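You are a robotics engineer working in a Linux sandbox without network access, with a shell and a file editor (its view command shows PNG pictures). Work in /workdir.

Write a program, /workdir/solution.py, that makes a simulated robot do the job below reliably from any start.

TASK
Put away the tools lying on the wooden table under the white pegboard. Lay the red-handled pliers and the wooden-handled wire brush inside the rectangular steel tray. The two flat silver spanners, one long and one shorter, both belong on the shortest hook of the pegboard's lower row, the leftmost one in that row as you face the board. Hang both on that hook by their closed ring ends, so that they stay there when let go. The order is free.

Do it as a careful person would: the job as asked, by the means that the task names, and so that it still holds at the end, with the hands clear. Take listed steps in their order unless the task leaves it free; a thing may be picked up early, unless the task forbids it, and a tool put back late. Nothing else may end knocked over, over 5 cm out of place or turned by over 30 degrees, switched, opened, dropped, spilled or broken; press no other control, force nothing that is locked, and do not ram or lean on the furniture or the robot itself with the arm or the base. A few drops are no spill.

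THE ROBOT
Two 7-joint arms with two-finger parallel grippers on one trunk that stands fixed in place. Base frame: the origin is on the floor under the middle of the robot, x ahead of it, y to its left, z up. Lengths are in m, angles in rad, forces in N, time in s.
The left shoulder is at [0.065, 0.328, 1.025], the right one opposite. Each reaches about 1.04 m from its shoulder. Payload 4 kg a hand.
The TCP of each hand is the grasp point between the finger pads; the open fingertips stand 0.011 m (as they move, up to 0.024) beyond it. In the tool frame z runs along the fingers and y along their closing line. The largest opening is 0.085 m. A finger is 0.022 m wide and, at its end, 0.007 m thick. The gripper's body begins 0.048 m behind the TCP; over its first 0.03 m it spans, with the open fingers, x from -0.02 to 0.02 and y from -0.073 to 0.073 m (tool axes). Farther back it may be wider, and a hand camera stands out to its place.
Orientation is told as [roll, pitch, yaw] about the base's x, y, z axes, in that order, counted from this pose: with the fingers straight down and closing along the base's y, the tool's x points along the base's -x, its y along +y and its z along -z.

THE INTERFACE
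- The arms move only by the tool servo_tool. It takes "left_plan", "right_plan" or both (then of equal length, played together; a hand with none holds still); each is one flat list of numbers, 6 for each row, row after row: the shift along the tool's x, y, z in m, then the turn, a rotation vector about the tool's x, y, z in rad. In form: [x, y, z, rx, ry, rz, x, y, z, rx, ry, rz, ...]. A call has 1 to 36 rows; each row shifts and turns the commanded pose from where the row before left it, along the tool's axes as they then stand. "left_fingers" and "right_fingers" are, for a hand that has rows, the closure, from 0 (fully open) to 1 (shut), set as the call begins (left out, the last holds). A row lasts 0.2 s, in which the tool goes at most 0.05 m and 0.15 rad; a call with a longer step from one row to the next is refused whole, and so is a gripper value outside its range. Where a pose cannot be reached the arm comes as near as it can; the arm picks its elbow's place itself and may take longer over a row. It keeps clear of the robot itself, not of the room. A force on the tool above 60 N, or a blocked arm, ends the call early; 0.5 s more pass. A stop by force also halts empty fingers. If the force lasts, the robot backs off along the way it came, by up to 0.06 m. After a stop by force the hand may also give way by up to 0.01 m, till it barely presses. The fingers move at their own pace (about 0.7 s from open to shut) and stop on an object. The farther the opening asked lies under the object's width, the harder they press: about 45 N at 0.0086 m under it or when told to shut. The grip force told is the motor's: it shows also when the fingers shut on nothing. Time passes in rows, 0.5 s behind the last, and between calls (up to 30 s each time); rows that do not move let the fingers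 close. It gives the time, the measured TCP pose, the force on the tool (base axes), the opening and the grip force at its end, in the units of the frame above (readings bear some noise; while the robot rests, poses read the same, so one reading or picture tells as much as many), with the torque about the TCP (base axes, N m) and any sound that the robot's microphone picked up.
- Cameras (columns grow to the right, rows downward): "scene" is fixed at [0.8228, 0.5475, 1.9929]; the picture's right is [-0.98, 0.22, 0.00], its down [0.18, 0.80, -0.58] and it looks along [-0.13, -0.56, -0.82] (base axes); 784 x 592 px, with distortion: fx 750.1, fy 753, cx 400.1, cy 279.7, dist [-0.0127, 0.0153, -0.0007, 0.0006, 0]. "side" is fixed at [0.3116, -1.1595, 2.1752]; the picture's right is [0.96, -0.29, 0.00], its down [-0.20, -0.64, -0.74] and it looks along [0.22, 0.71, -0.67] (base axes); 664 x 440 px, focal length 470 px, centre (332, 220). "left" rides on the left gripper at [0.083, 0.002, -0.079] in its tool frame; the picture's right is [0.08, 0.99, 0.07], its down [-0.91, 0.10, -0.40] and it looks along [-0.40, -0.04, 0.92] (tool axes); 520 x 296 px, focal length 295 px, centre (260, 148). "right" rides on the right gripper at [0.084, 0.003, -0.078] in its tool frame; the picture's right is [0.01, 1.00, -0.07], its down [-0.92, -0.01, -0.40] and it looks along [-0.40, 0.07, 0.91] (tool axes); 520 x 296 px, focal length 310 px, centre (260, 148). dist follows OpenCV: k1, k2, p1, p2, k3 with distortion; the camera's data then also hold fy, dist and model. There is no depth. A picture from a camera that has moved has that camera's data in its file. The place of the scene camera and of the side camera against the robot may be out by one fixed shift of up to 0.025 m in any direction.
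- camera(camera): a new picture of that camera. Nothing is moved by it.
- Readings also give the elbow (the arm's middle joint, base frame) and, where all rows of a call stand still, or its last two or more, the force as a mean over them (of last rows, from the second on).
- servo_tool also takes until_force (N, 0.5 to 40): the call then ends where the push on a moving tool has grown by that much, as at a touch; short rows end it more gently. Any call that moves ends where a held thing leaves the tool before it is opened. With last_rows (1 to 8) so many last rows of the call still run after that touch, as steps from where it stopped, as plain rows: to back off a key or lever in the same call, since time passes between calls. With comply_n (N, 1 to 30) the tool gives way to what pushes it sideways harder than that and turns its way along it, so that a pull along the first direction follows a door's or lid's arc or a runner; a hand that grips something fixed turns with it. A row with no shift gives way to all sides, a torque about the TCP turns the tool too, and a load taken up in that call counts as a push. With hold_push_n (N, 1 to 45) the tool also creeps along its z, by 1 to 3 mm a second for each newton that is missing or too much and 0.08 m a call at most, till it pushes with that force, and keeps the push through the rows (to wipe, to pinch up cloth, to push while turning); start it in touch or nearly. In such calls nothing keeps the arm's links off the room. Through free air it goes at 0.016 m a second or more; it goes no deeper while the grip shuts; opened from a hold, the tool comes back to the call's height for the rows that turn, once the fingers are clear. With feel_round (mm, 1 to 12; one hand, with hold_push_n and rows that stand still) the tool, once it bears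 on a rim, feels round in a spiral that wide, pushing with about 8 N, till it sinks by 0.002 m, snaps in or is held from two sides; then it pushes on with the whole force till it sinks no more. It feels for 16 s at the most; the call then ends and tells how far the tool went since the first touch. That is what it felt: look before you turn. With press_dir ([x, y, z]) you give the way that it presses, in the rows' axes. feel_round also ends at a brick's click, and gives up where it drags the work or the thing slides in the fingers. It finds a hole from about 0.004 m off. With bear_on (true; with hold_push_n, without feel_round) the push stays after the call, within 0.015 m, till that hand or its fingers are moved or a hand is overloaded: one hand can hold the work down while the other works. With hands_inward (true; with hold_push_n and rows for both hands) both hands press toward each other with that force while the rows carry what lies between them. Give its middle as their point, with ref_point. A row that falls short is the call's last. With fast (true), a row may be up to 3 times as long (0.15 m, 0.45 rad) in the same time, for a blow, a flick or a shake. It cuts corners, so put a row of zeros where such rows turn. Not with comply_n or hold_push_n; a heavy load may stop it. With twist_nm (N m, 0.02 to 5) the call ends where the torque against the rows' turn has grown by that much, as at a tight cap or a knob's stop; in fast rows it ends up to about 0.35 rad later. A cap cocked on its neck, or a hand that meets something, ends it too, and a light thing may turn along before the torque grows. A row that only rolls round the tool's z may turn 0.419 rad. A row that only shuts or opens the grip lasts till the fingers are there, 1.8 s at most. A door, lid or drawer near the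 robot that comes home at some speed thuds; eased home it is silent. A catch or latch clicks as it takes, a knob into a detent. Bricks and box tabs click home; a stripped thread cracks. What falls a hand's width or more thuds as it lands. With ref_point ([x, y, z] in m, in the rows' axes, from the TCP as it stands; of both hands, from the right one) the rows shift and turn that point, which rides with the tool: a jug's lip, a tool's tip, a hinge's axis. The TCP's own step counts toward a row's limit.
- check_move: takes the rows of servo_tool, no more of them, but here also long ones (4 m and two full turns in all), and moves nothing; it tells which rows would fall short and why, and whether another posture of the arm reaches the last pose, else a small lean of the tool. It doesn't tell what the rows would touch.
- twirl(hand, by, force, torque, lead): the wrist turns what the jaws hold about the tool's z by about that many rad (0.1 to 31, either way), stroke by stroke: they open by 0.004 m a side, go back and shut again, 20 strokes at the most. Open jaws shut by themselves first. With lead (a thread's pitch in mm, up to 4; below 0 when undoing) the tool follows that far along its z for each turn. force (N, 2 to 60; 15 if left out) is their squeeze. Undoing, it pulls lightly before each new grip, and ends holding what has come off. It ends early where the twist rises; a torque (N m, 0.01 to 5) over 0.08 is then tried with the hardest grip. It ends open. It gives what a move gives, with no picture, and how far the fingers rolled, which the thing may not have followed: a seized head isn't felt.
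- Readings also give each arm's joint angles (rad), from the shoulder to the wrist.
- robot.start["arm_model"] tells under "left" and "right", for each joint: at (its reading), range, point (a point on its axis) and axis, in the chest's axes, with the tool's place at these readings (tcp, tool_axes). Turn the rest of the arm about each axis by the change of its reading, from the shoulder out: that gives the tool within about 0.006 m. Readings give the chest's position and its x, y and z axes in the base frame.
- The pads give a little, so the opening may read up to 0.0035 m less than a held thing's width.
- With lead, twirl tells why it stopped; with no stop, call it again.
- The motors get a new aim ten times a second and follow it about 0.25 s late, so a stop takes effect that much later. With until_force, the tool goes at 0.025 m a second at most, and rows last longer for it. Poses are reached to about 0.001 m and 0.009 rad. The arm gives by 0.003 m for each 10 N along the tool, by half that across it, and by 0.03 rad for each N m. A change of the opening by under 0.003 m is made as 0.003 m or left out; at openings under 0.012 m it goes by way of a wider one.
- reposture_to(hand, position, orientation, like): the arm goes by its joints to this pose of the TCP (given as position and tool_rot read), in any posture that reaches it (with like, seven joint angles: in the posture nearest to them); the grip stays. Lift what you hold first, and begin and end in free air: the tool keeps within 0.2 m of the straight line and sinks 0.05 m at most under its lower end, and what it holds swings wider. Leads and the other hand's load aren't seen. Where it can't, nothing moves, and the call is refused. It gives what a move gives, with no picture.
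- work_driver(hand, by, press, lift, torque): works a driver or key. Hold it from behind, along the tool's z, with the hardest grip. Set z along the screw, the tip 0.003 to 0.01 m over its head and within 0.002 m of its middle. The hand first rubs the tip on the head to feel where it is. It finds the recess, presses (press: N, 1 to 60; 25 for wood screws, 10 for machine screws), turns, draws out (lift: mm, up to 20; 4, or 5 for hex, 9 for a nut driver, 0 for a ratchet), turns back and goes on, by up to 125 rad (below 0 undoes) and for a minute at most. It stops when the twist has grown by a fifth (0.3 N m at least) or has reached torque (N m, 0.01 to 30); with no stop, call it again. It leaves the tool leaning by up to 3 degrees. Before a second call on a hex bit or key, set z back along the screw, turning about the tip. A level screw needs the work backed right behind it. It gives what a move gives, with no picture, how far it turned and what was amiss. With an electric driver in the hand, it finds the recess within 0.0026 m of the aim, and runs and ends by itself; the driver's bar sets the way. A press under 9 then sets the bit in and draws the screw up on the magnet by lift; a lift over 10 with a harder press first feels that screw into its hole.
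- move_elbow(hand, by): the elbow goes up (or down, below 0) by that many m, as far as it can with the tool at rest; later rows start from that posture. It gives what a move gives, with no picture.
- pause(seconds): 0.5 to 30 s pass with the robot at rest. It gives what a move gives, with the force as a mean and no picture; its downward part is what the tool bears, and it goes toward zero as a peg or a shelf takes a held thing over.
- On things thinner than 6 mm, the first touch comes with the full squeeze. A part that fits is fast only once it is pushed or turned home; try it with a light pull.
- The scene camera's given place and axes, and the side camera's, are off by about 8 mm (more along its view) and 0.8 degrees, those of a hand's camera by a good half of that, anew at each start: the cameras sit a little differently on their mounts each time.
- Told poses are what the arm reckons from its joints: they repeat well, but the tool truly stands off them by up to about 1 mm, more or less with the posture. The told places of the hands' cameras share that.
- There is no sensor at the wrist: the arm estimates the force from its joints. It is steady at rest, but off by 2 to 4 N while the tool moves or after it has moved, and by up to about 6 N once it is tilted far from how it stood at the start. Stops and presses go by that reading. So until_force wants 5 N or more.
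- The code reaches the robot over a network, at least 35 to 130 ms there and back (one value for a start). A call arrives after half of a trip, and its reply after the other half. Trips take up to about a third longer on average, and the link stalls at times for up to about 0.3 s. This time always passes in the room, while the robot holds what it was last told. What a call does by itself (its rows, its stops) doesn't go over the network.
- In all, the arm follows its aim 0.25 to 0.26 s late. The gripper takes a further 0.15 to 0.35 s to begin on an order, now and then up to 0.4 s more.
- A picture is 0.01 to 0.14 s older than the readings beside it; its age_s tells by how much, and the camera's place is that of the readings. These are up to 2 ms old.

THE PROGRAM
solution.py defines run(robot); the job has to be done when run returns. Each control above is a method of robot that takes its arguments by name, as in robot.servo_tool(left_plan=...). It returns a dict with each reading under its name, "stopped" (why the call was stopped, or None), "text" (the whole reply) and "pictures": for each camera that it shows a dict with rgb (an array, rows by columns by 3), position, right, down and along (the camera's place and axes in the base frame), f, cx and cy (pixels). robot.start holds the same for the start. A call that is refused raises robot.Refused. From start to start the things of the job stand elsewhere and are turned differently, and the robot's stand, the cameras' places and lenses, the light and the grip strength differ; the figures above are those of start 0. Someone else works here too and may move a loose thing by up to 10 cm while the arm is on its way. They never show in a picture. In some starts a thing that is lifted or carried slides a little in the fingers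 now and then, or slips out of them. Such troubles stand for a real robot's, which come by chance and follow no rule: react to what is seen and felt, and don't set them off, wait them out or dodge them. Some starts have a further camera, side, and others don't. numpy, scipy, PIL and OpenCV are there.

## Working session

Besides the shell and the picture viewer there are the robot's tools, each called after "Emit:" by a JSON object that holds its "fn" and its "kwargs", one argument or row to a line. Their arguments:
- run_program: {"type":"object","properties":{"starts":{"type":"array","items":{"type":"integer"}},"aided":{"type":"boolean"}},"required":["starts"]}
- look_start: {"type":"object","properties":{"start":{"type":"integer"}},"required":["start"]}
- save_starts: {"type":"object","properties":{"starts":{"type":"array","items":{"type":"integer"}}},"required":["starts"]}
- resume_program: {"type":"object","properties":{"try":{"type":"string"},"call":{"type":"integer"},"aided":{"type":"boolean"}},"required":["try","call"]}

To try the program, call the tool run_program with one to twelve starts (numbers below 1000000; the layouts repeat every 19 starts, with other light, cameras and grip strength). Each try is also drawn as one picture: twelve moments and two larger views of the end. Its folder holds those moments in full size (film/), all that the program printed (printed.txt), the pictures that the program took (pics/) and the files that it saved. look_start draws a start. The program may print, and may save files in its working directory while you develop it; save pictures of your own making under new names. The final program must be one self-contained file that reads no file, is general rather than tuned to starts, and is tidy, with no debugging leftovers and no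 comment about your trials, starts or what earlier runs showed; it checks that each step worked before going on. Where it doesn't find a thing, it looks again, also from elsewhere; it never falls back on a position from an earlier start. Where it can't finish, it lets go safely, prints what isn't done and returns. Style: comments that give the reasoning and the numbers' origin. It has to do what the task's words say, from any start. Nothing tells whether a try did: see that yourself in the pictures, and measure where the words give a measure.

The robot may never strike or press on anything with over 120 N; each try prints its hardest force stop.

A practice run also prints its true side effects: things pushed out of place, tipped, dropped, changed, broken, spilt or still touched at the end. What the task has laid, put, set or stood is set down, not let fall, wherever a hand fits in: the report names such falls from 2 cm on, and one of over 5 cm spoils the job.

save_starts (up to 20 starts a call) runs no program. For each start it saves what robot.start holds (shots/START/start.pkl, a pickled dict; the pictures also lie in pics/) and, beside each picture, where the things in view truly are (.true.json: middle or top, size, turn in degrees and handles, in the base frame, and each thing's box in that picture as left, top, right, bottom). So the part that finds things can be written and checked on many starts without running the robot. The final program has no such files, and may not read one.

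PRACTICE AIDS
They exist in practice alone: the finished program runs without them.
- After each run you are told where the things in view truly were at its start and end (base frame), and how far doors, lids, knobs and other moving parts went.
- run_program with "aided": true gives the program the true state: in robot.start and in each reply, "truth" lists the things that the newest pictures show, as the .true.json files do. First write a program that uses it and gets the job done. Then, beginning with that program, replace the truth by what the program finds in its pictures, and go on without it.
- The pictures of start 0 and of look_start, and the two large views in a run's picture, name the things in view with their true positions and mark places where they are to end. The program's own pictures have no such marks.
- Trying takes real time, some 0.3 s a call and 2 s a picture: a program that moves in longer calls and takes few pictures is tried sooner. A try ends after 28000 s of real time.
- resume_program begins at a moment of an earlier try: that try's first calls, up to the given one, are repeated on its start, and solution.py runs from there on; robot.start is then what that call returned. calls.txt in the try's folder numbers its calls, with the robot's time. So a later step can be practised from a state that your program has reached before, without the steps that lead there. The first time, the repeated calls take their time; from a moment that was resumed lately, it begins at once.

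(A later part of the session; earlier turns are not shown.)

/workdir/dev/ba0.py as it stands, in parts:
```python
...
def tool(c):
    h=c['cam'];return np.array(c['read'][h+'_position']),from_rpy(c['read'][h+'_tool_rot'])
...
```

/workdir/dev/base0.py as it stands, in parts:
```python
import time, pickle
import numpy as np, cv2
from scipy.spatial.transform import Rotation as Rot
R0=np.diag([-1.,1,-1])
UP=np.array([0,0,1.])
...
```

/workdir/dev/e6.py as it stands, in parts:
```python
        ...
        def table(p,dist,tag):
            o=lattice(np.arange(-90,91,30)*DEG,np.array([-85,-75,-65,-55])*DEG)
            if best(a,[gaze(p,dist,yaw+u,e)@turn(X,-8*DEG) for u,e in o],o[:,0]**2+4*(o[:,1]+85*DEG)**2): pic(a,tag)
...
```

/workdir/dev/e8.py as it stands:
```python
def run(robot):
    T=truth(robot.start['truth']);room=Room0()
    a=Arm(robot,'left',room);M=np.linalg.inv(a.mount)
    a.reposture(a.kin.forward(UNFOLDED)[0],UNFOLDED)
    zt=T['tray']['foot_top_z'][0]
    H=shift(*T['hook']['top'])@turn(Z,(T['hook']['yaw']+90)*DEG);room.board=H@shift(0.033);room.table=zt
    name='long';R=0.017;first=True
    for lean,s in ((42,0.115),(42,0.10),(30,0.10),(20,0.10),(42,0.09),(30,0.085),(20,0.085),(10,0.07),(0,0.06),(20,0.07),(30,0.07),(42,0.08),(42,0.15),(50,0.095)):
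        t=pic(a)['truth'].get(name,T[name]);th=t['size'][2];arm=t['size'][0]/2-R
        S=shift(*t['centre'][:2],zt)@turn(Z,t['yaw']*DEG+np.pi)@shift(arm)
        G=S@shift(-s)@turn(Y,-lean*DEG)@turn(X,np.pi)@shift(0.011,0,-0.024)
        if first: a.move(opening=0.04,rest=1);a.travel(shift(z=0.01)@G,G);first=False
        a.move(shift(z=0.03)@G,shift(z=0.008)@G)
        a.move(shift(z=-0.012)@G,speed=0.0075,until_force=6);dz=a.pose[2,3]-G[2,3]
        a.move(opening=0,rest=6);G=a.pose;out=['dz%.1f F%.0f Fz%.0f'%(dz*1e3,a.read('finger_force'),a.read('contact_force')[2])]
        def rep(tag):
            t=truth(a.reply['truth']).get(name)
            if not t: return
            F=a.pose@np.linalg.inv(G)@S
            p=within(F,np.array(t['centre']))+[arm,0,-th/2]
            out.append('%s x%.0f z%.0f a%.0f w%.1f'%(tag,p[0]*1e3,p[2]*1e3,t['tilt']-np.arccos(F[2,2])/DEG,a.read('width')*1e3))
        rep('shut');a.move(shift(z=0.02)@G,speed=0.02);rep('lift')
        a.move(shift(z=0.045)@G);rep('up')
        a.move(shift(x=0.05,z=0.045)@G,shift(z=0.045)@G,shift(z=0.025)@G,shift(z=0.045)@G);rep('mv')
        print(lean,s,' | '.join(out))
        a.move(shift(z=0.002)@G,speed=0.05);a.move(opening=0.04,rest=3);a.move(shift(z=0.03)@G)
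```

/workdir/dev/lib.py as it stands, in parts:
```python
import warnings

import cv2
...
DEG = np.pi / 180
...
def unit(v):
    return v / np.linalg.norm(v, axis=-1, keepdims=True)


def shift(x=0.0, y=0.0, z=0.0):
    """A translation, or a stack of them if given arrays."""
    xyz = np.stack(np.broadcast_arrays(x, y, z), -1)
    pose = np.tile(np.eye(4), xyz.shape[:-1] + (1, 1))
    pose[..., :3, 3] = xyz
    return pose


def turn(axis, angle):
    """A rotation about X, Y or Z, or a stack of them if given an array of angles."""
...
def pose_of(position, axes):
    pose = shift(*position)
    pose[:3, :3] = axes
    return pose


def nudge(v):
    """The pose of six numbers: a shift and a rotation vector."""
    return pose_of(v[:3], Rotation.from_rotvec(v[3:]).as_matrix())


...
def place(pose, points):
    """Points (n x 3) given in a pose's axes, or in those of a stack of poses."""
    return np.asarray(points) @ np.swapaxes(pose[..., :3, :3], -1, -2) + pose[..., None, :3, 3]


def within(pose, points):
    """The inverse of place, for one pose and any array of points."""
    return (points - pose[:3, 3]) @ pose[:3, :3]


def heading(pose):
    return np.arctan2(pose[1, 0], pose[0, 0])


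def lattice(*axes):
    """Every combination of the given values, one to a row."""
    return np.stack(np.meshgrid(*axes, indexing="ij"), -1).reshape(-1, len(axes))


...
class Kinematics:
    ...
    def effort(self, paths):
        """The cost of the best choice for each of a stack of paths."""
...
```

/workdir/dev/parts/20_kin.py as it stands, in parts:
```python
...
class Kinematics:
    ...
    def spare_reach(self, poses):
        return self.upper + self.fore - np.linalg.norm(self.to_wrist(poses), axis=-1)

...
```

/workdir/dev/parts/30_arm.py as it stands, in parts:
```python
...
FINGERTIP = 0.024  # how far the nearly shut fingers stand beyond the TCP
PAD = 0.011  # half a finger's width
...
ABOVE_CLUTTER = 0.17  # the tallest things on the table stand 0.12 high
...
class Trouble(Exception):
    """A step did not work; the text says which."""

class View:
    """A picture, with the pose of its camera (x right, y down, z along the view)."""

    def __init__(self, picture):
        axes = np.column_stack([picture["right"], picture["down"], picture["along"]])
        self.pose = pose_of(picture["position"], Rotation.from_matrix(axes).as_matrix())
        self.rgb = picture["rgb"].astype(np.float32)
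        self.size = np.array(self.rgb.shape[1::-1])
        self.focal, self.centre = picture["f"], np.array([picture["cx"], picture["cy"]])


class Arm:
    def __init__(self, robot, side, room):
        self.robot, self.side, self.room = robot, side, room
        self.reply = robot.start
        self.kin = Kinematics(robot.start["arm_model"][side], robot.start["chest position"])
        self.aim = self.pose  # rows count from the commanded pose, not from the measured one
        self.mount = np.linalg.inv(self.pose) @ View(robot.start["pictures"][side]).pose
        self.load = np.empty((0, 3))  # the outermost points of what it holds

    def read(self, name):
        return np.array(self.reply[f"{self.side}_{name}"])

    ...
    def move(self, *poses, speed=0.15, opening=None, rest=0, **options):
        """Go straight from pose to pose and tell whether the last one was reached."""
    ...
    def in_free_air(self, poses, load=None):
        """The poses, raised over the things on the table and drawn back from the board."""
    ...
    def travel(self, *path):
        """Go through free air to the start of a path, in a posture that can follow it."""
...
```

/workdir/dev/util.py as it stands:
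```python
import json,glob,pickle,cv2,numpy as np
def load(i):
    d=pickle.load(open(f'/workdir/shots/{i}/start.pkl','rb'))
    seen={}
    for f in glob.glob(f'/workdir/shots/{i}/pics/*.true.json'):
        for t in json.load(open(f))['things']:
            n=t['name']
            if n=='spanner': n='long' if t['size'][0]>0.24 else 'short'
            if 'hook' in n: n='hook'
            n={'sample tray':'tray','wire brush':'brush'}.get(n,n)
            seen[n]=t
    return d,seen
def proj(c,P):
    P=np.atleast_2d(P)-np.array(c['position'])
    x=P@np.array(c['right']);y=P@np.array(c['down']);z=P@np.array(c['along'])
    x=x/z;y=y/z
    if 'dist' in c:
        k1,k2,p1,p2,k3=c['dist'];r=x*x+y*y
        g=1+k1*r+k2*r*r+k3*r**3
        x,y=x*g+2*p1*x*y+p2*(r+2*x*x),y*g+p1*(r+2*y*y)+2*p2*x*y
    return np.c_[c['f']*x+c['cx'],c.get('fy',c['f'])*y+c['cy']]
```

```bash
cd /workdir/dev; python - <<'E'
s=open('parts/30_arm.py').read()
old=s[s.index('class View:'):s.index('class Arm:')]
s=s.replace(old,'')
s=s.replace('''        self.mount = np.linalg.inv(self.pose) @ View(robot.start["pictures"][side]).pose
''','''        self.mount = np.linalg.inv(self.pose) @ told_pose(robot.start["pictures"][side])
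        self.mount_error = np.eye(4)  # from the told camera to the true one, once calibrated
''')
s=s.rstrip('\n')+'''

    def look(self):
        time.sleep(0.2)  # a picture is up to 0.14 s old, and must be of the arm at rest
        picture = self.robot.camera(camera=self.side)["pictures"][self.side]
        return View(picture, self.mount_error, self.pose, self.read("width"))

    def look_from(self, cameras, costs):
        """A picture from the best of these camera poses that is in reach, or None."""
        poses = cameras @ np.linalg.inv(self.mount @ self.mount_error)
        costs = costs + self.kin.effort(np.stack([self.in_free_air(poses), poses], 1))
        for choice in np.argsort(costs)[:2]:
            if np.isfinite(costs[choice]) and self.travel(poses[choice]):
                return self.look()
        return None


'''
open('parts/30_arm.py','w').write(s)
s=open('parts/10_geom.py').read().replace('import warnings\n','import time\nimport warnings\nfrom functools import cached_property\n')
s=s.rstrip('\n')+'''


def gaze(target, distance, azimuth, elevation, roll=0.0):
    """The pose of a camera that looks at a point in a given direction, or a stack of them."""
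    return (shift(*target) @ turn(Z, azimuth) @ turn(Y, np.pi / 2 - elevation)
            @ turn(Z, roll - np.pi / 2) @ shift(z=-distance))


'''
open('parts/10_geom.py','w').write(s)
E
cat > parts/25_view.py <<'E'
# --------------------------------------------------------------------------------------
# Pictures. Only the hand cameras are used: the fixed ones are off by centimetres.
# --------------------------------------------------------------------------------------


def blur(image, sigma):
    return cv2.GaussianBlur(np.float32(image), (0, 0), sigma)


def told_pose(picture):
    """The camera's pose: x to the picture's right, y down and z along the view."""
    axes = np.column_stack([picture["right"], picture["down"], picture["along"]])
    return pose_of(picture["position"], Rotation.from_matrix(axes).as_matrix())


def meet(eyes, rays, plane):
    """Where rays meet the plane x = 0 of a pose: that point's y and z, and the rays' lengths."""
    eyes, rays = within(plane, eyes), rays @ plane[:3, :3]
    lengths = -eyes[..., 0] / rays[..., 0]
    return (eyes + rays * lengths[..., None])[..., 1:], lengths


class View:
    def __init__(self, picture, mount_error, tool, opening):
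        self.pose, self.tool, self.opening = told_pose(picture) @ mount_error, tool, opening
        self.rgb = np.float32(picture["rgb"])
        self.focal, self.centre = picture["f"], np.array([picture["cx"], picture["cy"]])

    def project(self, points):
        local = within(self.pose, points)
        return self.focal * local[..., :2] / np.maximum(local[..., 2:], 0.005) + self.centre

    def sample(self, image, points):
        """The image's values where the points are seen; zero outside the picture."""
        where = np.moveaxis(self.project(points)[..., ::-1], -1, 0)
        if image.ndim == 2:
            return ndimage.map_coordinates(image, where, order=1)
        return np.stack([ndimage.map_coordinates(layer, where, order=1)
                         for layer in np.moveaxis(image, -1, 0)], -1)

    @cached_property
    def clear(self):
        """1 where the gripper does not hide the scene."""
        mask = np.ones(self.rgb.shape[:2], np.float32)
        inner = self.opening / 2 - 0.002
        finger = np.vstack([lattice([-0.013, 0.013], [inner, inner + 0.014], [FINGERTIP]),
                            lattice([-0.016, 0.016], [inner, inner + 0.034], [-0.03])])
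        link = np.vstack([finger[4:], lattice([-0.022, 0.022], [0, 0.078], [-0.06])])
        for part in (finger, link, finger * [1, -1, 1], link * [1, -1, 1]):
            corners = np.int32(self.project(place(self.tool, part)))
            cv2.fillConvexPoly(mask, cv2.convexHull(corners), 0)
        return mask

    @cached_property
    def holes(self):
        """Rays, in the camera's axes, to small dark spots on an even, light ground."""
        grey = blur(self.rgb.mean(2), 0.8) + 1
        disc = cv2.getStructuringElement(cv2.MORPH_ELLIPSE, (25, 25))
        dark = 1 - grey / cv2.morphologyEx(grey, cv2.MORPH_CLOSE, disc)
        labels, _ = ndimage.label(dark > 0.15)
        spots = []
        for label, (rows, columns) in enumerate(ndimage.find_objects(labels), 1):
            top, left = rows.start - 2, columns.start - 2
            box = np.s_[top:rows.stop + 2, left:columns.stop + 2]
            tall, wide = rows.stop - rows.start, columns.stop - columns.start
            spot, patch = labels[box] == label, grey[box]
            if spot.shape != (tall + 4, wide + 4) or max(tall, wide) > 2.5 * min(tall, wide):
                continue
            rim = np.r_[patch[0], patch[-1], patch[:, 0], patch[:, -1]]
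            if (max(4, 0.55 * tall * wide) <= spot.sum() < 500 and dark[box][spot].max() > 0.22
                    and rim.min() > 0.75 * rim.max() and rim.mean() > 0.5 * np.percentile(grey[::8, ::8], 90)):
                row, column = ndimage.center_of_mass((dark[box] - 0.15) * spot)
                spots.append([left + column, top + row])
        flat = (np.reshape(spots, (-1, 2)) - self.centre) / self.focal
        return np.column_stack([flat, np.ones(len(flat))])

    def holes_on(self, plane):
        return meet(self.pose[:3, 3], self.holes @ self.pose[:3, :3].T, plane)[0]


E
cat > parts/40_board.py <<'E'
# --------------------------------------------------------------------------------------
# The pegboard. Its holes give its plane, and serve to calibrate the hand cameras.
# --------------------------------------------------------------------------------------

HOLE_PITCH = 0.025  # the standard; it only gives the first guess of the distance


def regular(spots, pitch=None):
    """How well each spot has three neighbours at one common distance, and that distance."""
    if len(spots) < 12:
        return np.zeros(len(spots)), 1.0
    gaps = cKDTree(spots).query(spots, 4)[0][:, 1:]
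    pitch = pitch or np.median(gaps)
    return np.exp(-((gaps / pitch - 1) / 0.04) ** 2).mean(1), pitch


def guess_board(view):
    """The upright plane on which a view's spots form a square grid, and how many do.
    The pose's x points into the board, from the middle of the holes seen."""
    eye, ahead = view.pose[:3, 3], np.arctan2(view.pose[1, 2], view.pose[0, 2])
    planes = shift(*eye) @ turn(Z, ahead + np.arange(-60, 60, 0.5) * DEG) @ shift(1.0)
    plane = max(planes, key=lambda plane: regular(view.holes_on(plane))[0].sum())
    weights, pitch = regular(view.holes_on(plane))
    plane = plane @ shift(HOLE_PITCH / pitch - 1)
    return weights.sum(), plane @ shift(0, *weights @ view.holes_on(plane) / (weights.sum() + 1e-9))


def pair_holes(ours, theirs, leeway):
    """Pairs of indices of the same holes in two views, by a vote for the views' offset.
    The holes come in patches, so an offset by a whole pitch gets fewer votes."""
    offsets = ours[:, None] - theirs
    pairs = np.argwhere(np.abs(offsets).max(-1) < leeway)
    if len(pairs) < 15:
        return pairs[:0]
    offsets = offsets[pairs[:, 0], pairs[:, 1]]
    votes = cKDTree(offsets).query_ball_point(offsets, 0.006, return_length=True)
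    return pairs[np.linalg.norm(offsets - offsets[votes.argmax()], axis=1) < 0.006]


def adjust(views, board):
    """Bundle adjustment: the error of the camera's mount and the board's plane with which
    all views agree on the holes. The views' poses are corrected in place."""
    told = np.array([view.pose for view in views])
    rays = np.vstack([view.holes for view in views])
    owner = np.repeat(np.arange(len(views)), [len(view.holes) for view in views])
    # Expected errors: of the mount, of the guessed plane, and of the arm in each posture.
    spread = np.r_[[0.004] * 3, [0.01] * 3, 0.05, 0.05, ([0.0004] * 3 + [0.001] * 3) * len(views)]

    def unfold(x):
        x = x * spread
        poses = told @ nudge(x[:6]) @ [nudge(error) for error in x[8:].reshape(-1, 6)]
        plane = board @ shift(x[6]) @ turn(Z, x[7])
        turned = np.einsum("kij,kj->ki", poses[owner, :3, :3], rays)
        return poses, plane, *meet(poses[owner, :3, 3], turned, plane)

    def pairs_at(x, leeway):
        spots = unfold(x)[2]
        index = [np.flatnonzero(owner == k) for k in range(len(views))]
        return np.vstack([np.column_stack([a[pairs[:, 0]], b[pairs[:, 1]]])
                          for k, a in enumerate(index) for b in index[:k]
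                          for pairs in [pair_holes(spots[a], spots[b], leeway)]]).T

    def misfit(x, a, b):
        _, _, spots, depths = unfold(x)
        pixels = (spots[a] - spots[b]) * views[0].focal / np.hypot(depths[a], depths[b])[:, None]
        return np.r_[np.arctan(pixels.ravel() / 1.5) * 3, x]  # false pairs count only so much

    x = np.zeros(len(spread))
    for leeway in (0.035, 0.012, 0.003):
        a, b = pairs_at(x, leeway)
        fit = least_squares(misfit, x, args=(a, b), max_nfev=12)
        x = fit.x
    if len(a) < 80 or np.median(np.abs(fit.fun[:2 * len(a)])) > 0.6:  # that is 0.3 px
        raise Trouble("the views of the pegboard don't agree")
    poses, plane, spots, _ = unfold(x)
    for view, pose in zip(views, poses):
        view.pose = pose
    adjust.info = (len(a), np.median(np.abs(fit.fun[:2 * len(a)])) / 2, (x * spread)[:8] * 1e3, np.sqrt(np.diag(np.linalg.inv(fit.jac.T @ fit.jac)))[:8] * spread[:8] * 1e3)  # DEV
    return nudge(x[:6] * spread[:6]), plane, spots[np.unique(a)]


E
cat > mk.sh <<'E'
cat parts/*.py > lib.py
E
sh mk.sh; cat > dv.py <<'E'
from lib import *
import pickle,glob,sys
np.set_printoptions(precision=2,suppress=True,linewidth=200)
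def logs(pat):
    for f in sorted(glob.glob(f'/workdir/runs/{pat}/log.pkl'),key=lambda f:int(f.split('start')[1].split('/')[0])): yield f.split('/')[-2],pickle.load(open(f,'rb'))
def V(c,E=np.eye(4)): return View(c,E,c['tool'],c['width'])
def HK(T): return shift(*T['hook']['top'])@turn(Z,(T['hook']['yaw']+90)*DEG)
def montage(ims,n,name='a.png'):
    ims=[np.uint8(np.clip(i if i.ndim==3 else np.dstack([i]*3),0,255)) for i in ims]
    h=max(i.shape[0] for i in ims);w=max(i.shape[1] for i in ims)
    ims=[np.pad(i,((0,h-i.shape[0]),(0,w-i.shape[1]),(0,0))) for i in ims]
    while len(ims)%n: ims.append(ims[0]*0)
    cv2.imwrite('/workdir/dev/'+name,np.vstack([np.hstack(ims[k:k+n]) for k in range(0,len(ims),n)])[...,::-1])
E
cat > t1.py <<'E'
from dv import *
for n,L in logs(sys.argv[1]):
    T=L[0]['T'];H=HK(T);print(n)
    G=[guess_board(V(c)) for c in L if c['tag'] in('ahead',)] or [guess_board(V(c)) for c in L if c['tag'] in('board',)][:2]
    for s,B in G:
        if s>5: print('  %.0f'%s,within(H,B[:3,3])*1e3,'%.1f'%((heading(B)-heading(H))/DEG))
    B=max(G,key=lambda g:g[0])[1]
    for h in ('left','right'):
        vs=[V(c) for c in L if c['cam']==h and c['tag'] in('board','hook')];t=time.time()
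        E,P,S=adjust(vs,B);print(' ',h,*adjust.info,'%.1f %.1f %.1fs'%(within(P,H[:3,3])[0]*1e3,(heading(P)-heading(H))/DEG,time.time()-t),regular(vs[0].holes_on(P))[1])
E
python t1.py '01[01]_*'
```

```text
010_start0
  121 [  46.07 -243.22   44.64] -0.7
  140 [  45.66 -329.69   51.23] -0.9
  left 1836 0.019562680956035652 [  3.3    7.89  -1.09  -6.67  -1.88   5.74 -16.04   5.62] [0.36 0.35 0.57 0.6  0.74 1.28 0.59 0.85] -32.8 -0.5 0.6s 0.024258571380871428
  right 1104 0.013808251589400921 [  1.44   2.03   2.87  -2.26  -0.17  -1.72 -14.47   6.22] [0.51 0.48 1.98 0.74 1.02 1.53 1.01 1.16] -34.1 -0.5 0.3s 0.024208602002387808
010_start6
  97 [  42.41 -213.61   51.64] -0.1
  111 [  42.78 -262.02   66.57] -0.2
  left 1430 0.023458825740308355 [-1.36  4.37  5.6  -4.74 -1.67  9.99 -9.13  4.07] [0.44 0.39 0.75 0.66 0.78 1.38 0.65 0.87] -33.4 0.1 0.5s 0.024231870514687417
  right 1702 0.023975348867087076 [-5.59  1.61  8.59 -0.62  0.58  9.25 -7.98  5.24] [0.78 0.66 2.5  0.89 1.11 1.73 1.44 1.4 ] -34.2 0.1 0.4s 0.024111250780930134
011_start6
  94 [  50.18 -607.92   29.01] 0.1
  165 [  46.99 -390.59   39.31] 0.3
  145 [  62.44 -459.59    3.46] 0.4
  left 947 0.024333188509604406 [ -1.21   4.75   6.28  -4.77  -0.49   8.86 -13.69  -5.98] [0.43 0.41 0.65 0.74 0.84 1.62 0.64 0.94] -33.4 -0.0 0.4s 0.024196248652649504
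  right 184 0.014498733510744965 [ -1.09   3.85   0.37  -1.7    2.36   9.23 -18.99  -6.11] [ 3.46  2.49  3.96  2.27  3.17  6.01 10.33  3.48] -28.2 -0.0 0.1s 0.024119219665722894
```

```bash
cd /workdir/dev; sed -i 's/^HOLE_PITCH = .*/HOLE_PITCH = 0.024  # it only gives the first guess of the distance/' parts/40_board.py; sh mk.sh
cat >> dv.py <<'E'
def calib(n,L):
    import os
    f=f'/workdir/runs/{n}/cal.pkl'
    if not os.path.exists(f):
        H=HK(L[0]['T']);o={}
        for h in ('left','right'):
            k=[i for i,c in enumerate(L) if c['cam']==h and c['tag'] in('board','hook')];vs=[V(L[i]) for i in k]
            try: E,P,S=adjust(vs,H@shift(0.033,-0.3))
            except Exception as e: print(n,h,e);E,P,S=np.eye(4),None,None
            o[h]=(E,P,S,{i:v.pose for i,v in zip(k,vs)})
        pickle.dump(o,open(f,'wb'))
    o=pickle.load(open(f,'rb'));vs=[]
    for i,c in enumerate(L):
        if c['cam'] not in o: continue
        v=V(c,o[c['cam']][0]);v.pose=o[c['cam']][3].get(i,v.pose);v.tag=c['tag'];v.cam=c['cam'];v.truth=c['truth'];v.c=c;vs.append(v)
    return o,vs
def TP(t,z): return shift(*t['centre'][:2],z)@turn(Z,t['yaw']*DEG)
E
cat > t2.py <<'E'
from dv import *
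ims=[]
D=[(L[0]['T'],calib(n,L)[1]) for n,L in logs('010_*')]
for k,h in (('long',0.009),('short',0.007),('pliers',0.009),('brush',0.033)):
    for T,vs in D:
        v=[v for v in vs if v.tag==k][0];P=TP(T[k],T['tray']['foot_top_z'][0]+h)
        xs=np.arange(-140,140,1/3)*1e-3;ys=np.arange(40,-40,-1/3)*1e-3
        g=np.stack(np.broadcast_arrays(xs[None],ys[:,None],0),-1)
        im=np.ascontiguousarray(v.sample(v.rgb,g@P[:3,:3].T+P[:3,3]))
        for x in range(-140,140,10):
            for y in range(-30,40,10): cv2.circle(im,((x+140)*3,(40-y)*3),1,(0,0,255) if x%50 or y else (0,255,0),-1)
            if x%20==0: cv2.putText(im,str(x),((x+140)*3-12,12),0,.4,(0,0,255),1)
        ims.append(im);print(k,within(P,v.pose[:3,3]))
montage(ims,2)
E
python t2.py
```

```text
long [0.01 0.03 0.32]
long [-0.02  0.03  0.31]
short [-0.03  0.01  0.31]
short [-0.    0.03  0.31]
pliers [0.02 0.02 0.31]
pliers [ 0.08 -0.04  0.3 ]
brush [ 0.02 -0.03  0.31]
brush [ 0.   -0.03  0.3 ]
```

View /workdir/dev/a.png

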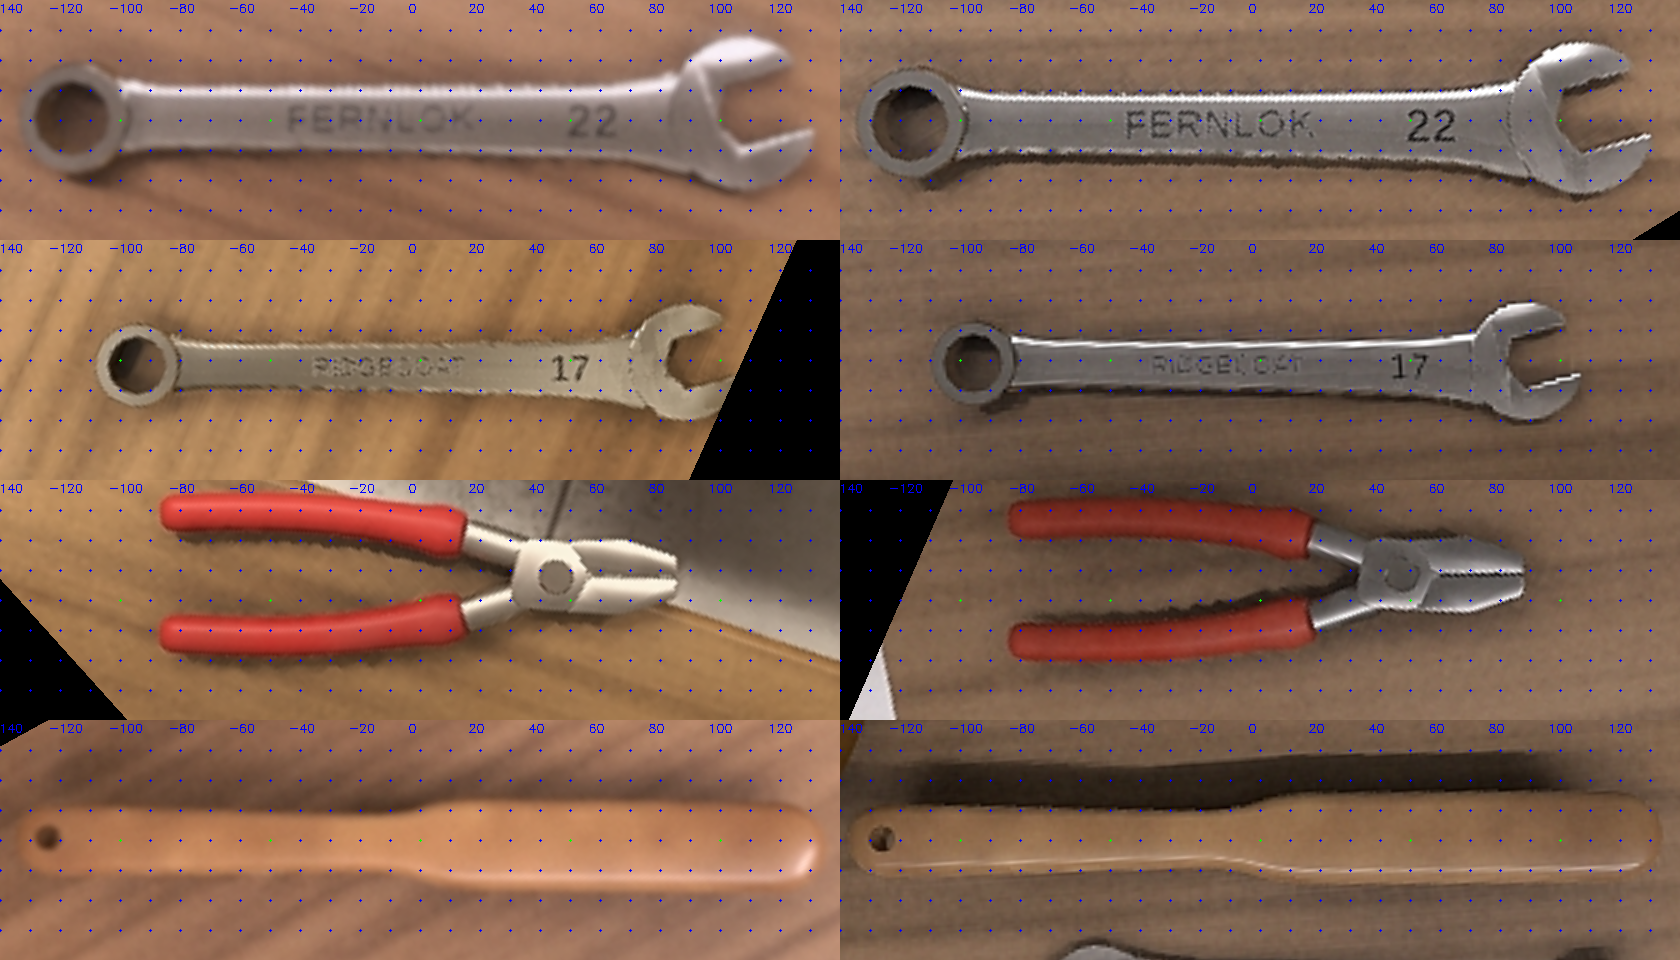

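```bash
cd /workdir/dev; cat > t3.py <<'E'
from dv import *
from util import load
class R: pass
out={}
for i in range(38):
    r=R();r.start,T=load(i)
    for h in ('left','right'):
        a=Arm(r,h,None);c=r.start['pictures'][h];v=View(c,np.eye(4),a.pose,0.085)
        for lean in (40,45,50,53):
            F=a.pose@np.linalg.inv(turn(Y,-lean*DEG)@turn(X,np.pi)@shift(0.011,0,-0.024))
            s=np.arange(0.03,0.2,0.001);p=v.project(place(F,np.c_[s,0*s,0*s+0.013]))
            out.setdefault(lean,[]).append(s[p[:,1]>2].max()*1e3)
for k,v in out.items(): print(k,np.percentile(v,[0,5,10,25,50,75,100]))
E
python t3.py
```

```text
40 [ 91.    95.75  97.   106.75 116.   128.   157.  ]
45 [ 97.   101.75 103.   113.75 125.5  139.   174.  ]
50 [104.   109.75 111.5  123.   137.5  154.   199.  ]
53 [109.  115.5 118.  131.  147.  166.  199. ]
```

```bash
cd /workdir/dev; cat > parts/50_things.py <<'E'
# --------------------------------------------------------------------------------------
# The things. Outlines are in mm, read off close pictures that were rectified to the table;
# x runs along a thing, from its middle, and z = 0 is what it lies on.
# --------------------------------------------------------------------------------------


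def both_sides(*lines):
    return [np.multiply(line, [1, side]) for line in lines for side in (1, -1)]


def arc(x, radius, first=0, last=180, y=0):
    angles = np.linspace(first, last, 19) * DEG
    return np.column_stack([x + radius * np.cos(angles), y + radius * np.sin(angles)])


def along_lines(lines, spacing, level=None):
    """Evenly spaced points (m) on polylines (mm), and the lines' directions there."""
    points, directions = [], []
    for line in lines:
        line = np.array(line if level is None else [(*point, level) for point in line]) / 1000
        run = np.r_[0, np.cumsum(np.linalg.norm(np.diff(line, axis=0), axis=1))]
        stops = np.linspace(0, run[-1], int(run[-1] / spacing) + 2)
        ends = np.column_stack([np.interp(stops, run, values) for values in line.T])
        points.append((ends[1:] + ends[:-1]) / 2)
        directions.append(unit(np.diff(ends, axis=0)))
    return np.vstack(points), np.vstack(directions)


class Shape:
    """A thing as it looks from above while it lies on one of its faces."""

    def __init__(self, outline, level, top, colours, holds=(), fingertips=0):
        self.points, self.directions = along_lines(outline, 0.002, level)
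        self.level, self.top = level / 1000, top / 1000  # heights of the outline, of the top
        self.colours = {colour: along_lines(lines, 0.004, level)[0]
                        for colour, lines in colours.items()}
        self.holds = np.array(holds) / 1000  # x and width of places to grip, the balanced first
        self.fingertips = fingertips / 1000  # how high they stay over the table


class Thing:
    def __init__(self, name, *shapes):
        self.name, self.shapes = name, shapes
        self.shape, self.pose, self.scale = shapes[0], None, 1.0

    @property
    def outline(self):
        return self.shape.points * self.scale


class Spanner(Thing):
    """A combination spanner, with its ring towards +x."""

    def __init__(self, name, ring, head, shaft, thickness):
        (x, outer, inner), (head_x, head_radius) = ring, head
        outline = both_sides(arc(x, outer), arc(x, inner), shaft, arc(head_x, head_radius, 40, 125))
        steel = both_sides(arc(x, (outer + inner) / 2), np.multiply(shaft, [1, 0.4]),
                           arc(head_x, 0.72 * head_radius, 0, 125))
        holds = [(at, 2 * np.interp(at, *np.transpose(shaft))) for at in (-3, -18, 12)]
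        super().__init__(name, Shape(outline, 0.65 * thickness, thickness, {"steel": steel}, holds))
        self.sizes = np.array([x, outer, inner, thickness]) / 1000
        self.shaft = shaft

    @property
    def ring(self):
        x, _, _, thickness = self.sizes * self.scale
        return shift(x, 0, thickness / 2)


def the_tray():
    rim = np.vstack([[(148, 0)], arc(138, 10, 0, 90, 98), arc(-138, 10, 90, 180, 98), [(-148, 0)]])
    floor = [[(-110, y), (110, y)] for y in (-70, 0, 70)]
    return Thing("tray", Shape(both_sides(rim), 44, 45, {"steel": floor}))


def the_brush():
    back = [(-134, 0), (-131, 8), (-122, 12), (-90, 12), (-20, 10), (-8, 10.5), (12, 14.5),
            (118, 14.5), (129, 11), (134, 0)]
    holds = [(25, 29), (50, 29), (-25, 20), (75, 29), (-50, 21)]
    return Thing("wire brush", Shape(both_sides(back), 33, 40,
                                     {"orange": both_sides([(-115, 4), (125, 6)])}, holds, 14))


def the_pliers():
    handle = [(-86, 20), (-82, 26.5), (-50, 26.5), (-20, 24.5), (0, 22.5), (11, 23), (16, 18),
              (14, 8), (7, 6), (-2, 9), (-30, 12.5), (-60, 14.5), (-82, 14.5), (-86, 20)]
    head = [(16, 17.5), (34, 11), (45, 12.5), (66, 12.5), (86, 6), (86, 0)]
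    colours = {"red": both_sides([(-80, 20.5), (-40, 19.5), (10, 14.5)])}
    return Thing("pliers", Shape(both_sides(handle, head), 9, 18, colours, [(5, 45)], 1))


def the_spanners():
    long = [(-86, 17), (-70, 13.7), (-40, 12.3), (0, 11.5), (70, 11), (90, 11.5), (101, 13)]
    short = [(-71, 13), (-58, 10.8), (-33, 9.7), (0, 9.1), (58, 8.6), (74, 8.9), (83, 10)]
    return (Spanner("long spanner", (115, 17.5, 11.6), (-107, 25.5), long, 14),
            Spanner("short spanner", (94.5, 13.7, 9), (-88, 19.7), short, 11))


E
cat > parts/70_plan.py <<'E'
# --------------------------------------------------------------------------------------
# Planning. A grip is the tool's pose in the thing's axes; it has to suit both the place
# where the thing lies and the place where it is to go.
# --------------------------------------------------------------------------------------

# The way of a ring's middle onto a prong: x and z in the hook's axes, and how far the ring
# leans towards the board. It first lies nearly square to the upturned tip, then rounds the
# bend and comes upright.
THREADING = np.array([(-0.095, 0.06, 50), (-0.0675, 0.0345, 50), (-0.058, 0.0205, 50),
                      (-0.0534, 0.011, 48), (-0.0484, 0.004, 34), (-0.042, 0.002, 20)])


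def fingertip(opening):
    """How far the fingers stand beyond the TCP: they swing on links 57 mm long."""
    return FINGERTIP - 0.057 + np.sqrt(0.057**2 - (opening / 2 - 0.0063) ** 2)


class Grip:
    """Fingers closed across a thing at x, the hand leaning along it, the camera towards +x
    or (flipped) towards -x. With a positive lean the camera is on top."""

    def __init__(self, thing, x, width, lean, flipped, cost, hangs=False):
        self.width, self.opening = width * thing.scale, width * thing.scale + 0.02
        self.cost, self.hangs = cost, hangs
        # The pad's part that touches is under where its middle line is 15 mm over its tip.
        ahead = (0.015 - PAD * abs(np.sin(lean))) / np.cos(lean) - fingertip(self.width)
        self.pose = (shift(x * thing.scale, 0, thing.shape.fingertips + 0.015)
                     @ turn(Z, np.pi * flipped) @ turn(Y, -lean) @ turn(X, np.pi) @ shift(z=ahead))
        half = self.opening / 2
        corners = np.vstack([  # of fingertip, finger, knuckle, body, plug box and camera
            lattice([-PAD, PAD], [half, half + 0.007], [fingertip(self.opening)]),
            lattice([-0.014, 0.014], [half + 0.01, half + 0.022], [-0.012]),
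            lattice([-0.019, 0.019], [half + 0.015, half + 0.032], [-0.028]),
            lattice([-0.02, 0.02], [0, 0.025, 0.05, 0.07], [-0.048, -0.08]),
            lattice([-0.063], [0, 0.02], [-0.075, -0.095, -0.115]),
            lattice([0.07, 0.11], [0, 0.045], [-0.075, -0.11])])
        self.corners = place(self.pose, np.vstack([corners, corners * [1, -1, 1]]))


def carrying_grips(thing):
    holds = thing.shape.holds
    return [Grip(thing, x, width, lean * DEG, flipped, (lean / 35) ** 2 + 20 * abs(x - holds[0, 0]))
            for x, width in holds for lean in (-22, 0, 18, 33, 45) for flipped in (0, 1)]


def hanging_grips(spanner, arm):
    """Grips that point the fingers at the ring, so that the hand is about level at the hook
    and its camera sees the ring. Only the fingers' corners reach the flat shaft, and they
    bear about 0.09 N m: so the grip stays within 25 mm of the point of balance."""
    grips = []
    for x, lean in lattice([0, 0.006, 0.012, 0.017], [42, 46, 50]):
        x *= (0.014 / spanner.shape.top) ** 2  # the lighter one may be held farther out
        grip = Grip(spanner, x, spanner.shape.holds[2, 1], lean * DEG, 0, 0, hangs=True)
        rim = place(spanner.ring, [[spanner.sizes[1], 0, spanner.shape.top / 2]])[0]
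        _, down, depth = within(grip.pose @ arm.mount @ arm.mount_error, rim)
        hidden = max(0, -down - depth * arm.half_view + 0.012)  # with room for it to slip
        grip.cost = 150 * hidden + 30 * x * (spanner.shape.top / 0.014) ** 2 + (lean - 42) / 40
        grips.append(grip)
    return grips


def above(poses):
    """Paths from over the clutter down to these poses."""
    return np.stack([shift(z=ABOVE_CLUTTER) @ poses, poses], -3)


def tightness(gap):
    """The cost of a gap: nothing from 2 cm on, and steeply more under 6 mm, which is what
    seeing and moving may be off by together."""
    return 3 * np.clip(1 - gap / 0.02, 0, 1) ** 2 + 40 * np.clip(1 - gap / 0.006, 0, 1) ** 2


class Planner:
    """Finds the next move of one thing: to its goal, or else to a better place on the table."""

    def __init__(self, room, thing):
        self.room, self.thing = room, thing
        self.obstacles = room.obstacles(but=thing)

    def gap(self, poses, points):
        points = place(poses, points)
        cells, height = self.room.cells(points), points[..., 2] - self.room.table
        return np.min([np.maximum(distance[cells], height - top).min(-1)
                       for distance, top in self.obstacles], 0)

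    def cost_at(self, arm, grip, poses):
        """What it costs to take or leave the thing at each of these poses."""
        return (grip.cost + arm.kin.effort(above(poses @ grip.pose))
                + tightness(self.gap(poses, grip.corners)))

    @cached_property
    def in_tray(self):
        """Poses in the tray, and their costs. The first tool keeps to one long side, which
        leaves the other side to the second."""
        tray, outline = self.room.tray, self.thing.outline[::3]
        x, y, angle = lattice(np.arange(-48, 49, 12) / 1000, np.arange(-72, 73, 12) / 1000,
                              np.arange(0, 360, 7.5) * DEG).T
        local = shift(x, y, TRAY_FLOOR) @ turn(Z, angle)
        inside = (np.abs(tray.outline).max(0) - np.abs(place(local, outline)))[..., :2].min((1, 2))
        keep = inside > 0.011  # the walls slope in by 5 mm
        poses, y = tray.pose @ local[keep], y[keep]
        gap = np.minimum(inside[keep] - 0.005, self.gap(poses, outline))
        costs = tightness(gap)
        if not any(self.room.lies_in_tray(other) for other in self.room.tools
                   if other is not self.thing):
            costs += 100 * np.clip(0.04 - np.abs(y), 0, None)
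        return poses[gap > 0.004], costs[gap > 0.004]

    @cached_property
    def on_table(self):
        """Poses on bare parts of the table, and their costs."""
        x, y, angle = lattice(np.arange(-0.6, -0.15, 0.04), np.arange(-0.9, 0.2, 0.04),
                              np.arange(0, 360, 20) * DEG).T
        poses = self.room.ground @ shift(x, y) @ turn(Z, angle)
        gap = self.room.bare_distance(self.thing)[
            self.room.cells(place(poses, self.thing.outline[::4]))].min(-1)
        best = np.argsort(-gap)[:300]
        best = best[gap[best] > 0.012]
        return poses[best], tightness(gap[best] / 2)

    def onto_hook(self, ring):
        """The tool's poses that hang a ring, given in the tool's axes. Two rings don't fit
        side by side, so the long spanner goes deep onto the left prong and the short one
        stays at the front of the right prong."""
        outer, inner = self.thing.sizes[1:3]
        deep = self.thing is self.room.spanners[0]
        # Halfway between touching its own prong with the hole and the other with the rim.
        y = (1 if deep else -1) * max(PRONG_Y, (outer + inner) / 2 - 0.0005)
        x, z, lean = np.vstack([THREADING, (-0.02 if deep else -0.04, 0.001, 6)]).T
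        return (self.room.board @ shift(x, y, z) @ turn(Y, (lean - 90) * DEG)
                @ np.linalg.inv(ring))

    def to_goal(self, arm, grip):
        """The cost of bringing the thing to its goal in this grip, and its pose in the tray."""
        if grip.hangs:
            path = self.onto_hook(np.linalg.inv(grip.pose) @ self.thing.ring)
            return arm.kin.effort(np.array([[arm.in_free_air(path[0]), *path]]))[0], None
        poses, costs = self.in_tray
        if not len(poses):
            raise Trouble(f"there is no room for the {self.thing.name} in the tray")
        # Postures are dear to compute, so only for the roomiest of the poses in reach.
        rough = costs + tightness(self.gap(poses, grip.corners))
        rough += 1000 * (arm.kin.spare_reach(above(poses @ grip.pose)).min(-1) < 0.007)
        few = np.argsort(rough)[:80]
        total = costs[few] + self.cost_at(arm, grip, poses[few]) - grip.cost
        return total.min(), poses[few[total.argmin()]]

    def next_move(self, arms):
        """The arm, the grip and the thing's next pose (None for the hook)."""
        thing, here = self.thing, self.thing.pose[None]
        last = [(arm, grip, *self.to_goal(arm, grip)) for arm in arms for grip in
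                (hanging_grips(thing, arm) if isinstance(thing, Spanner) else carrying_grips(thing))]
        last = [move for move in last if np.isfinite(move[2])]
        moves = [(cost + self.cost_at(arm, grip, here)[0], arm, grip, goal)
                 for arm, grip, cost, goal in last]
        detour = 6 + min((move[2] + move[1].cost for move in last), default=np.inf)
        if min((move[0] for move in moves), default=0) > detour and len(self.on_table[0]):
            stops, costs = self.on_table
            onward = 6 + costs + np.min([cost + self.cost_at(arm, grip, stops)
                                         for arm, grip, cost, _ in last], 0)
            for arm in arms:
                for grip in carrying_grips(thing):
                    taking = self.cost_at(arm, grip, here)[0]
                    if np.isfinite(taking):
                        total = taking + self.cost_at(arm, grip, stops) - grip.cost + onward
                        moves.append((total.min(), arm, grip, stops[total.argmin()]))
        best = min(moves, key=lambda move: move[0], default=[np.inf])
        if not np.isfinite(best[0]):
            raise Trouble(f"no grip brings the {thing.name} to its place")
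        self.cost = best[0]  # DEV
        return best[1:]


E
cat > parts/60_room.py <<'E'
# --------------------------------------------------------------------------------------
# The room: what is known of the board, the table and the things on it.
# --------------------------------------------------------------------------------------

PRONG_Y = 0.011
TRAY_FLOOR = 0.002
CELL = 0.0025
# The map of the table, in the hook's axes: generous about a table as wide as the board.
MAP_X, MAP_Y = np.arange(-0.8, 0, CELL), np.arange(-1.15, 0.35, CELL)


class Room:
    def __init__(self):
        self.board = None  # on the board at the hook; x into the board, y to the left, z up
        self.table = 0.8  # the height of its top; a usual one, until it is measured
        self.tray, self.spanners = the_tray(), the_spanners()
        self.tools = [the_brush(), the_pliers(), *self.spanners]
        self.clutter = self.off_table = None

    @property
    def ground(self):
        """The hook's axes, lowered to the table."""
        return shift(z=self.table - self.board[2, 3]) @ self.board

    def cells(self, points):
        x, y, _ = np.moveaxis(within(self.board, points), -1, 0)
        return tuple(np.clip(np.rint((v - axis[0]) / CELL).astype(int), 0, len(axis) - 1)
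                     for v, axis in ((x, MAP_X), (y, MAP_Y)))

    def footprint(self, thing, filled=True):
        mask = np.zeros((len(MAP_X), len(MAP_Y)), np.uint8)
        rows, columns = self.cells(place(thing.pose, thing.outline))
        mask[rows, columns] = 1
        if filled:  # all things are symmetric, so strokes from the outline to the axis fill them
            for share in np.linspace(0, 1, 90):
                mask[self.cells(place(thing.pose, thing.outline * [1, share, 1]))] = 1
        return mask > 0

    def lying(self, but):
        return [tool for tool in self.tools if tool is not but and tool.pose is not None]

    def obstacles(self, but):
        """For each obstacle, the map of the distance from it, and its height. The clutter
        near the tools (stones, a scoop) is up to 35 mm high."""
        found = [(self.footprint(tool), tool.shape.top) for tool in self.lying(but)]
        found += [(self.footprint(self.tray, False), self.tray.shape.top), (self.clutter, 0.035)]
        return [(ndimage.distance_transform_edt(~mask) * CELL, top) for mask, top in found]

    def bare_distance(self, but):
        taken = [self.footprint(thing) for thing in [self.tray, *self.lying(but)]]
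        return ndimage.distance_transform_edt(~np.any([self.clutter, self.off_table, *taken], 0)) * CELL

    def lies_in_tray(self, tool):
        if tool.pose is None:
            return False
        points = within(self.tray.pose, place(tool.pose, tool.outline))
        return (np.abs(points) < np.abs(self.tray.outline).max(0))[:, :2].all()


E
python - <<'E'
s=open('parts/30_arm.py').read()
s=s.replace('''        self.mount = np.linalg.inv(self.pose) @ told_pose(robot.start["pictures"][side])
''','''        picture = robot.start["pictures"][side]
        self.mount = np.linalg.inv(self.pose) @ told_pose(picture)
        self.half_view = picture["cy"] / picture["f"]
''')
open('parts/30_arm.py','w').write(s)
E
sh mk.sh; cat > truthroom.py <<'E'
KEY={'wire brush':'brush','pliers':'pliers','long spanner':'long','short spanner':'short','tray':'tray'}
def tpose(th,t,z):
    k=KEY[th.name]
    return shift(*t['centre'][:2],z)@turn(Z,t['yaw']*DEG+(np.pi if k in('long','short') else 0))@shift(0,0.0075 if k=='pliers' else 0)
def truth_room(room,T):
    room.board=shift(*T['hook']['top'])@turn(Z,(T['hook']['yaw']+90)*DEG)@shift(0.0334,0,-0.005);room.table=T['tray']['foot_top_z'][0]
    for th in [room.tray]+room.tools: th.pose=tpose(th,T[KEY[th.name]],room.table)
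    x,y=np.meshgrid(MAP_X,MAP_Y,indexing='ij')
    room.off_table=(x<-0.61)|(y<-0.9)|(y>0.12);room.clutter=(x>-0.2)|((y>-0.08)&(x<-0.33))|((x>-0.38)&(y<-0.52))
    for th in [room.tray]+room.tools: room.clutter&=~ndimage.binary_dilation(room.footprint(th),iterations=8)
E
cat > t4.py <<'E'
from dv import *
from util import load
exec(open('truthroom.py').read())
class R: pass
for i in range(19):
    r=R();r.start,T=load(i);T2=load(i+19)[1]
    for k in T2:
        if k not in T: T[k]=T2[k]
    room=Room();truth_room(room,T);arms=[Arm(r,h,room) for h in ('left','right')];out=[];t=time.time()
    for th in room.tools:
        o=th.name[:2]
        for k in range(3):
            p=Planner(room,th)
            try: a,g,goal=p.next_move(arms)
            except Trouble as e: o+=' FAIL';th.pose=None;break
            o+=' %s%.0f(%.1f)'%(a.side[0].upper(),np.arcsin(g.pose[2,0])/DEG,p.cost);th.pose=goal
            if goal is None or room.lies_in_tray(th): break
        out.append(o)
    print(i,' | '.join(out),'%.0fs'%(time.time()-t))
E
python t4.py
```

```text
0 wi R18(1.1) | pl R0(0.7) | lo L46(2.6) | sh R0(7.7) L50(1.4) 1s
1 wi L18(14.0) R45(7.1) | pl R0(52.6) R45(45.9) | lo R0(10.0) L50(3.6) | sh L50(1.4) 1s
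2 wi L45(6.6) | pl L0(51.8) L45(45.5) | lo L18(10.1) L50(1.3) | sh L0(6.9) L50(0.6) 1s
3 wi R45(3.6) | pl R0(1.6) | lo L50(1.6) | sh L18(7.8) L50(1.1) 1s
4 wi L18(9.3) R18(2.0) | pl R33(3.5) | lo L50(1.8) | sh L50(1.3) 1s
5 wi L-22(9.5) R33(2.3) | pl L18(11.4) R45(3.8) | lo L50(1.3) | sh L0(7.1) L50(0.7) 1s
6 wi L18(1.5) | pl L18(1.4) | lo L50(5.0) | sh L50(1.6) 0s
7 wi R18(1.2) | pl R0(0.6) | lo R0(8.2) L50(2.0) | sh L50(1.6) 1s
8 wi L33(2.4) | pl L33(3.7) | lo L50(1.7) | sh L50(0.9) 0s
9 wi R33(2.2) | pl R0(1.4) | lo L50(1.7) | sh L50(1.6) 0s
10 wi L18(10.6) R33(3.4) | pl R45(11.1) | lo L50(1.1) | sh L42(1.1) 1s
11 wi R0(1.0) | pl R-22(2.5) | lo R50(2.0) | sh R50(1.0) 1s
12 wi L18(8.9) R33(1.7) | pl R33(3.6) | lo R0(7.3) L50(1.0) | sh L50(1.2) 1s
13 wi R18(1.2) | pl R45(6.1) | lo L50(3.1) | sh L50(1.3) 0s
14 wi R0(0.7) | pl R0(0.7) | lo L46(1.3) | sh L42(1.3) 1s
15 wi L45(8.7) | pl R45(45.3) | lo L50(3.0) | sh L50(1.2) 0s
16 wi L18(8.4) R-22(1.8) | pl R33(2.5) | lo L0(8.5) L50(2.2) | sh L50(1.3) 1s
17 wi L33(2.7) | pl R0(0.7) | lo L50(1.2) | sh L50(1.4) 0s
18 wi L33(2.8) | pl R0(1.3) | lo L50(0.9) | sh L50(1.4) 0s
```

```bash
cd /workdir/dev; cat > t5.py <<'E'
from dv import *
from util import load
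exec(open('truthroom.py').read())
class R: pass
for i in (1,2,5,10,13,15):
    r=R();r.start,T=load(i);T2=load(i+19)[1]
    for k in T2:
        if k not in T: T[k]=T2[k]
    room=Room();truth_room(room,T);arms=[Arm(r,h,room) for h in ('left','right')]
    print(i,[within(room.tray.pose,a.kin.shoulder) for a in arms])
    for th in room.tools[:2]:
        p=Planner(room,th);poses,costs=p.in_tray;y=within(room.tray.pose,poses[:,:3,3])[:,1]
        for s in (1,-1):
            p.in_tray=(poses[y*s>0.02],costs[y*s>0.02])
            c,P,a,g=min(((*p.to_goal(a,g),a,g) for a in arms for g in carrying_grips(th)),key=lambda m:m[0]+m[3].cost)
            print('  ',th.name,s,'%.1f'%(c+g.cost),a.side,round(np.arcsin(g.pose[2,0])/DEG),within(room.tray.pose,P[:3,3])*1e3,round((heading(P)-heading(room.tray.pose))/DEG)%360)
E
python t5.py
```

```text
1 [array([0.49, 0.99, 0.26]), array([-0.16,  0.85,  0.26])]
   wire brush 1 8.0 right 45 [12. 24.  2.] 330
   wire brush -1 inf left -22 [ -0. -48.   2.] 165
   pliers 1 4.2 right 33 [-36.  24.   2.] 128
   pliers -1 4.5 right 45 [-24. -24.   2.] 308
2 [array([-0.32, -0.83,  0.27]), array([ 0.34, -0.85,  0.27])]
   wire brush 1 7.0 left 45 [-12.  24.   2.] 210
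   wire brush -1 5.7 left 45 [-12. -24.   2.] 30
   pliers 1 3.8 left 45 [-36.  24.   2.] 45
   pliers -1 3.7 left 33 [-48. -24.   2.] 225
5 [array([ 0.83, -0.53,  0.27]), array([0.89, 0.12, 0.27])]
   wire brush 1 2.0 right 33 [ 0. 48.  2.] 345
   wire brush -1 1.9 right 33 [ -0. -48.   2.] 15
   pliers 1 2.0 right 33 [36. 36.  2.] 165
   pliers -1 1.8 right 33 [ 24. -36.   2.] 15
10 [array([1.01, 0.3 , 0.26]), array([0.5 , 0.71, 0.26])]
   wire brush 1 3.0 right 45 [-0. 36.  2.] 195
   wire brush -1 3.4 right 45 [  0. -36.   2.] 22
   pliers 1 3.3 right 33 [36. 24.  2.] 210
   pliers -1 2.3 right 45 [ 12. -36.   2.] 210
13 [array([-0.71, -0.64,  0.27]), array([-0.05, -0.56,  0.27])]
   wire brush 1 0.7 right 0 [-0. 48.  2.] 345
   wire brush -1 0.7 right 0 [  0. -48.   2.] 15
   pliers 1 1.0 right 18 [48. 36.  2.] 30
   pliers -1 1.1 right -22 [ 12. -36.   2.] 330
15 [array([ 0.89, -0.47,  0.26]), array([0.89, 0.19, 0.26])]
   wire brush 1 2.5 right 45 [ 0. 48.  2.] 345
   wire brush -1 2.4 right 33 [ -0. -48.   2.] 15
   pliers 1 2.5 right 45 [12. 36.  2.] 165
   pliers -1 2.2 right 45 [ 12. -36.   2.] 210
```

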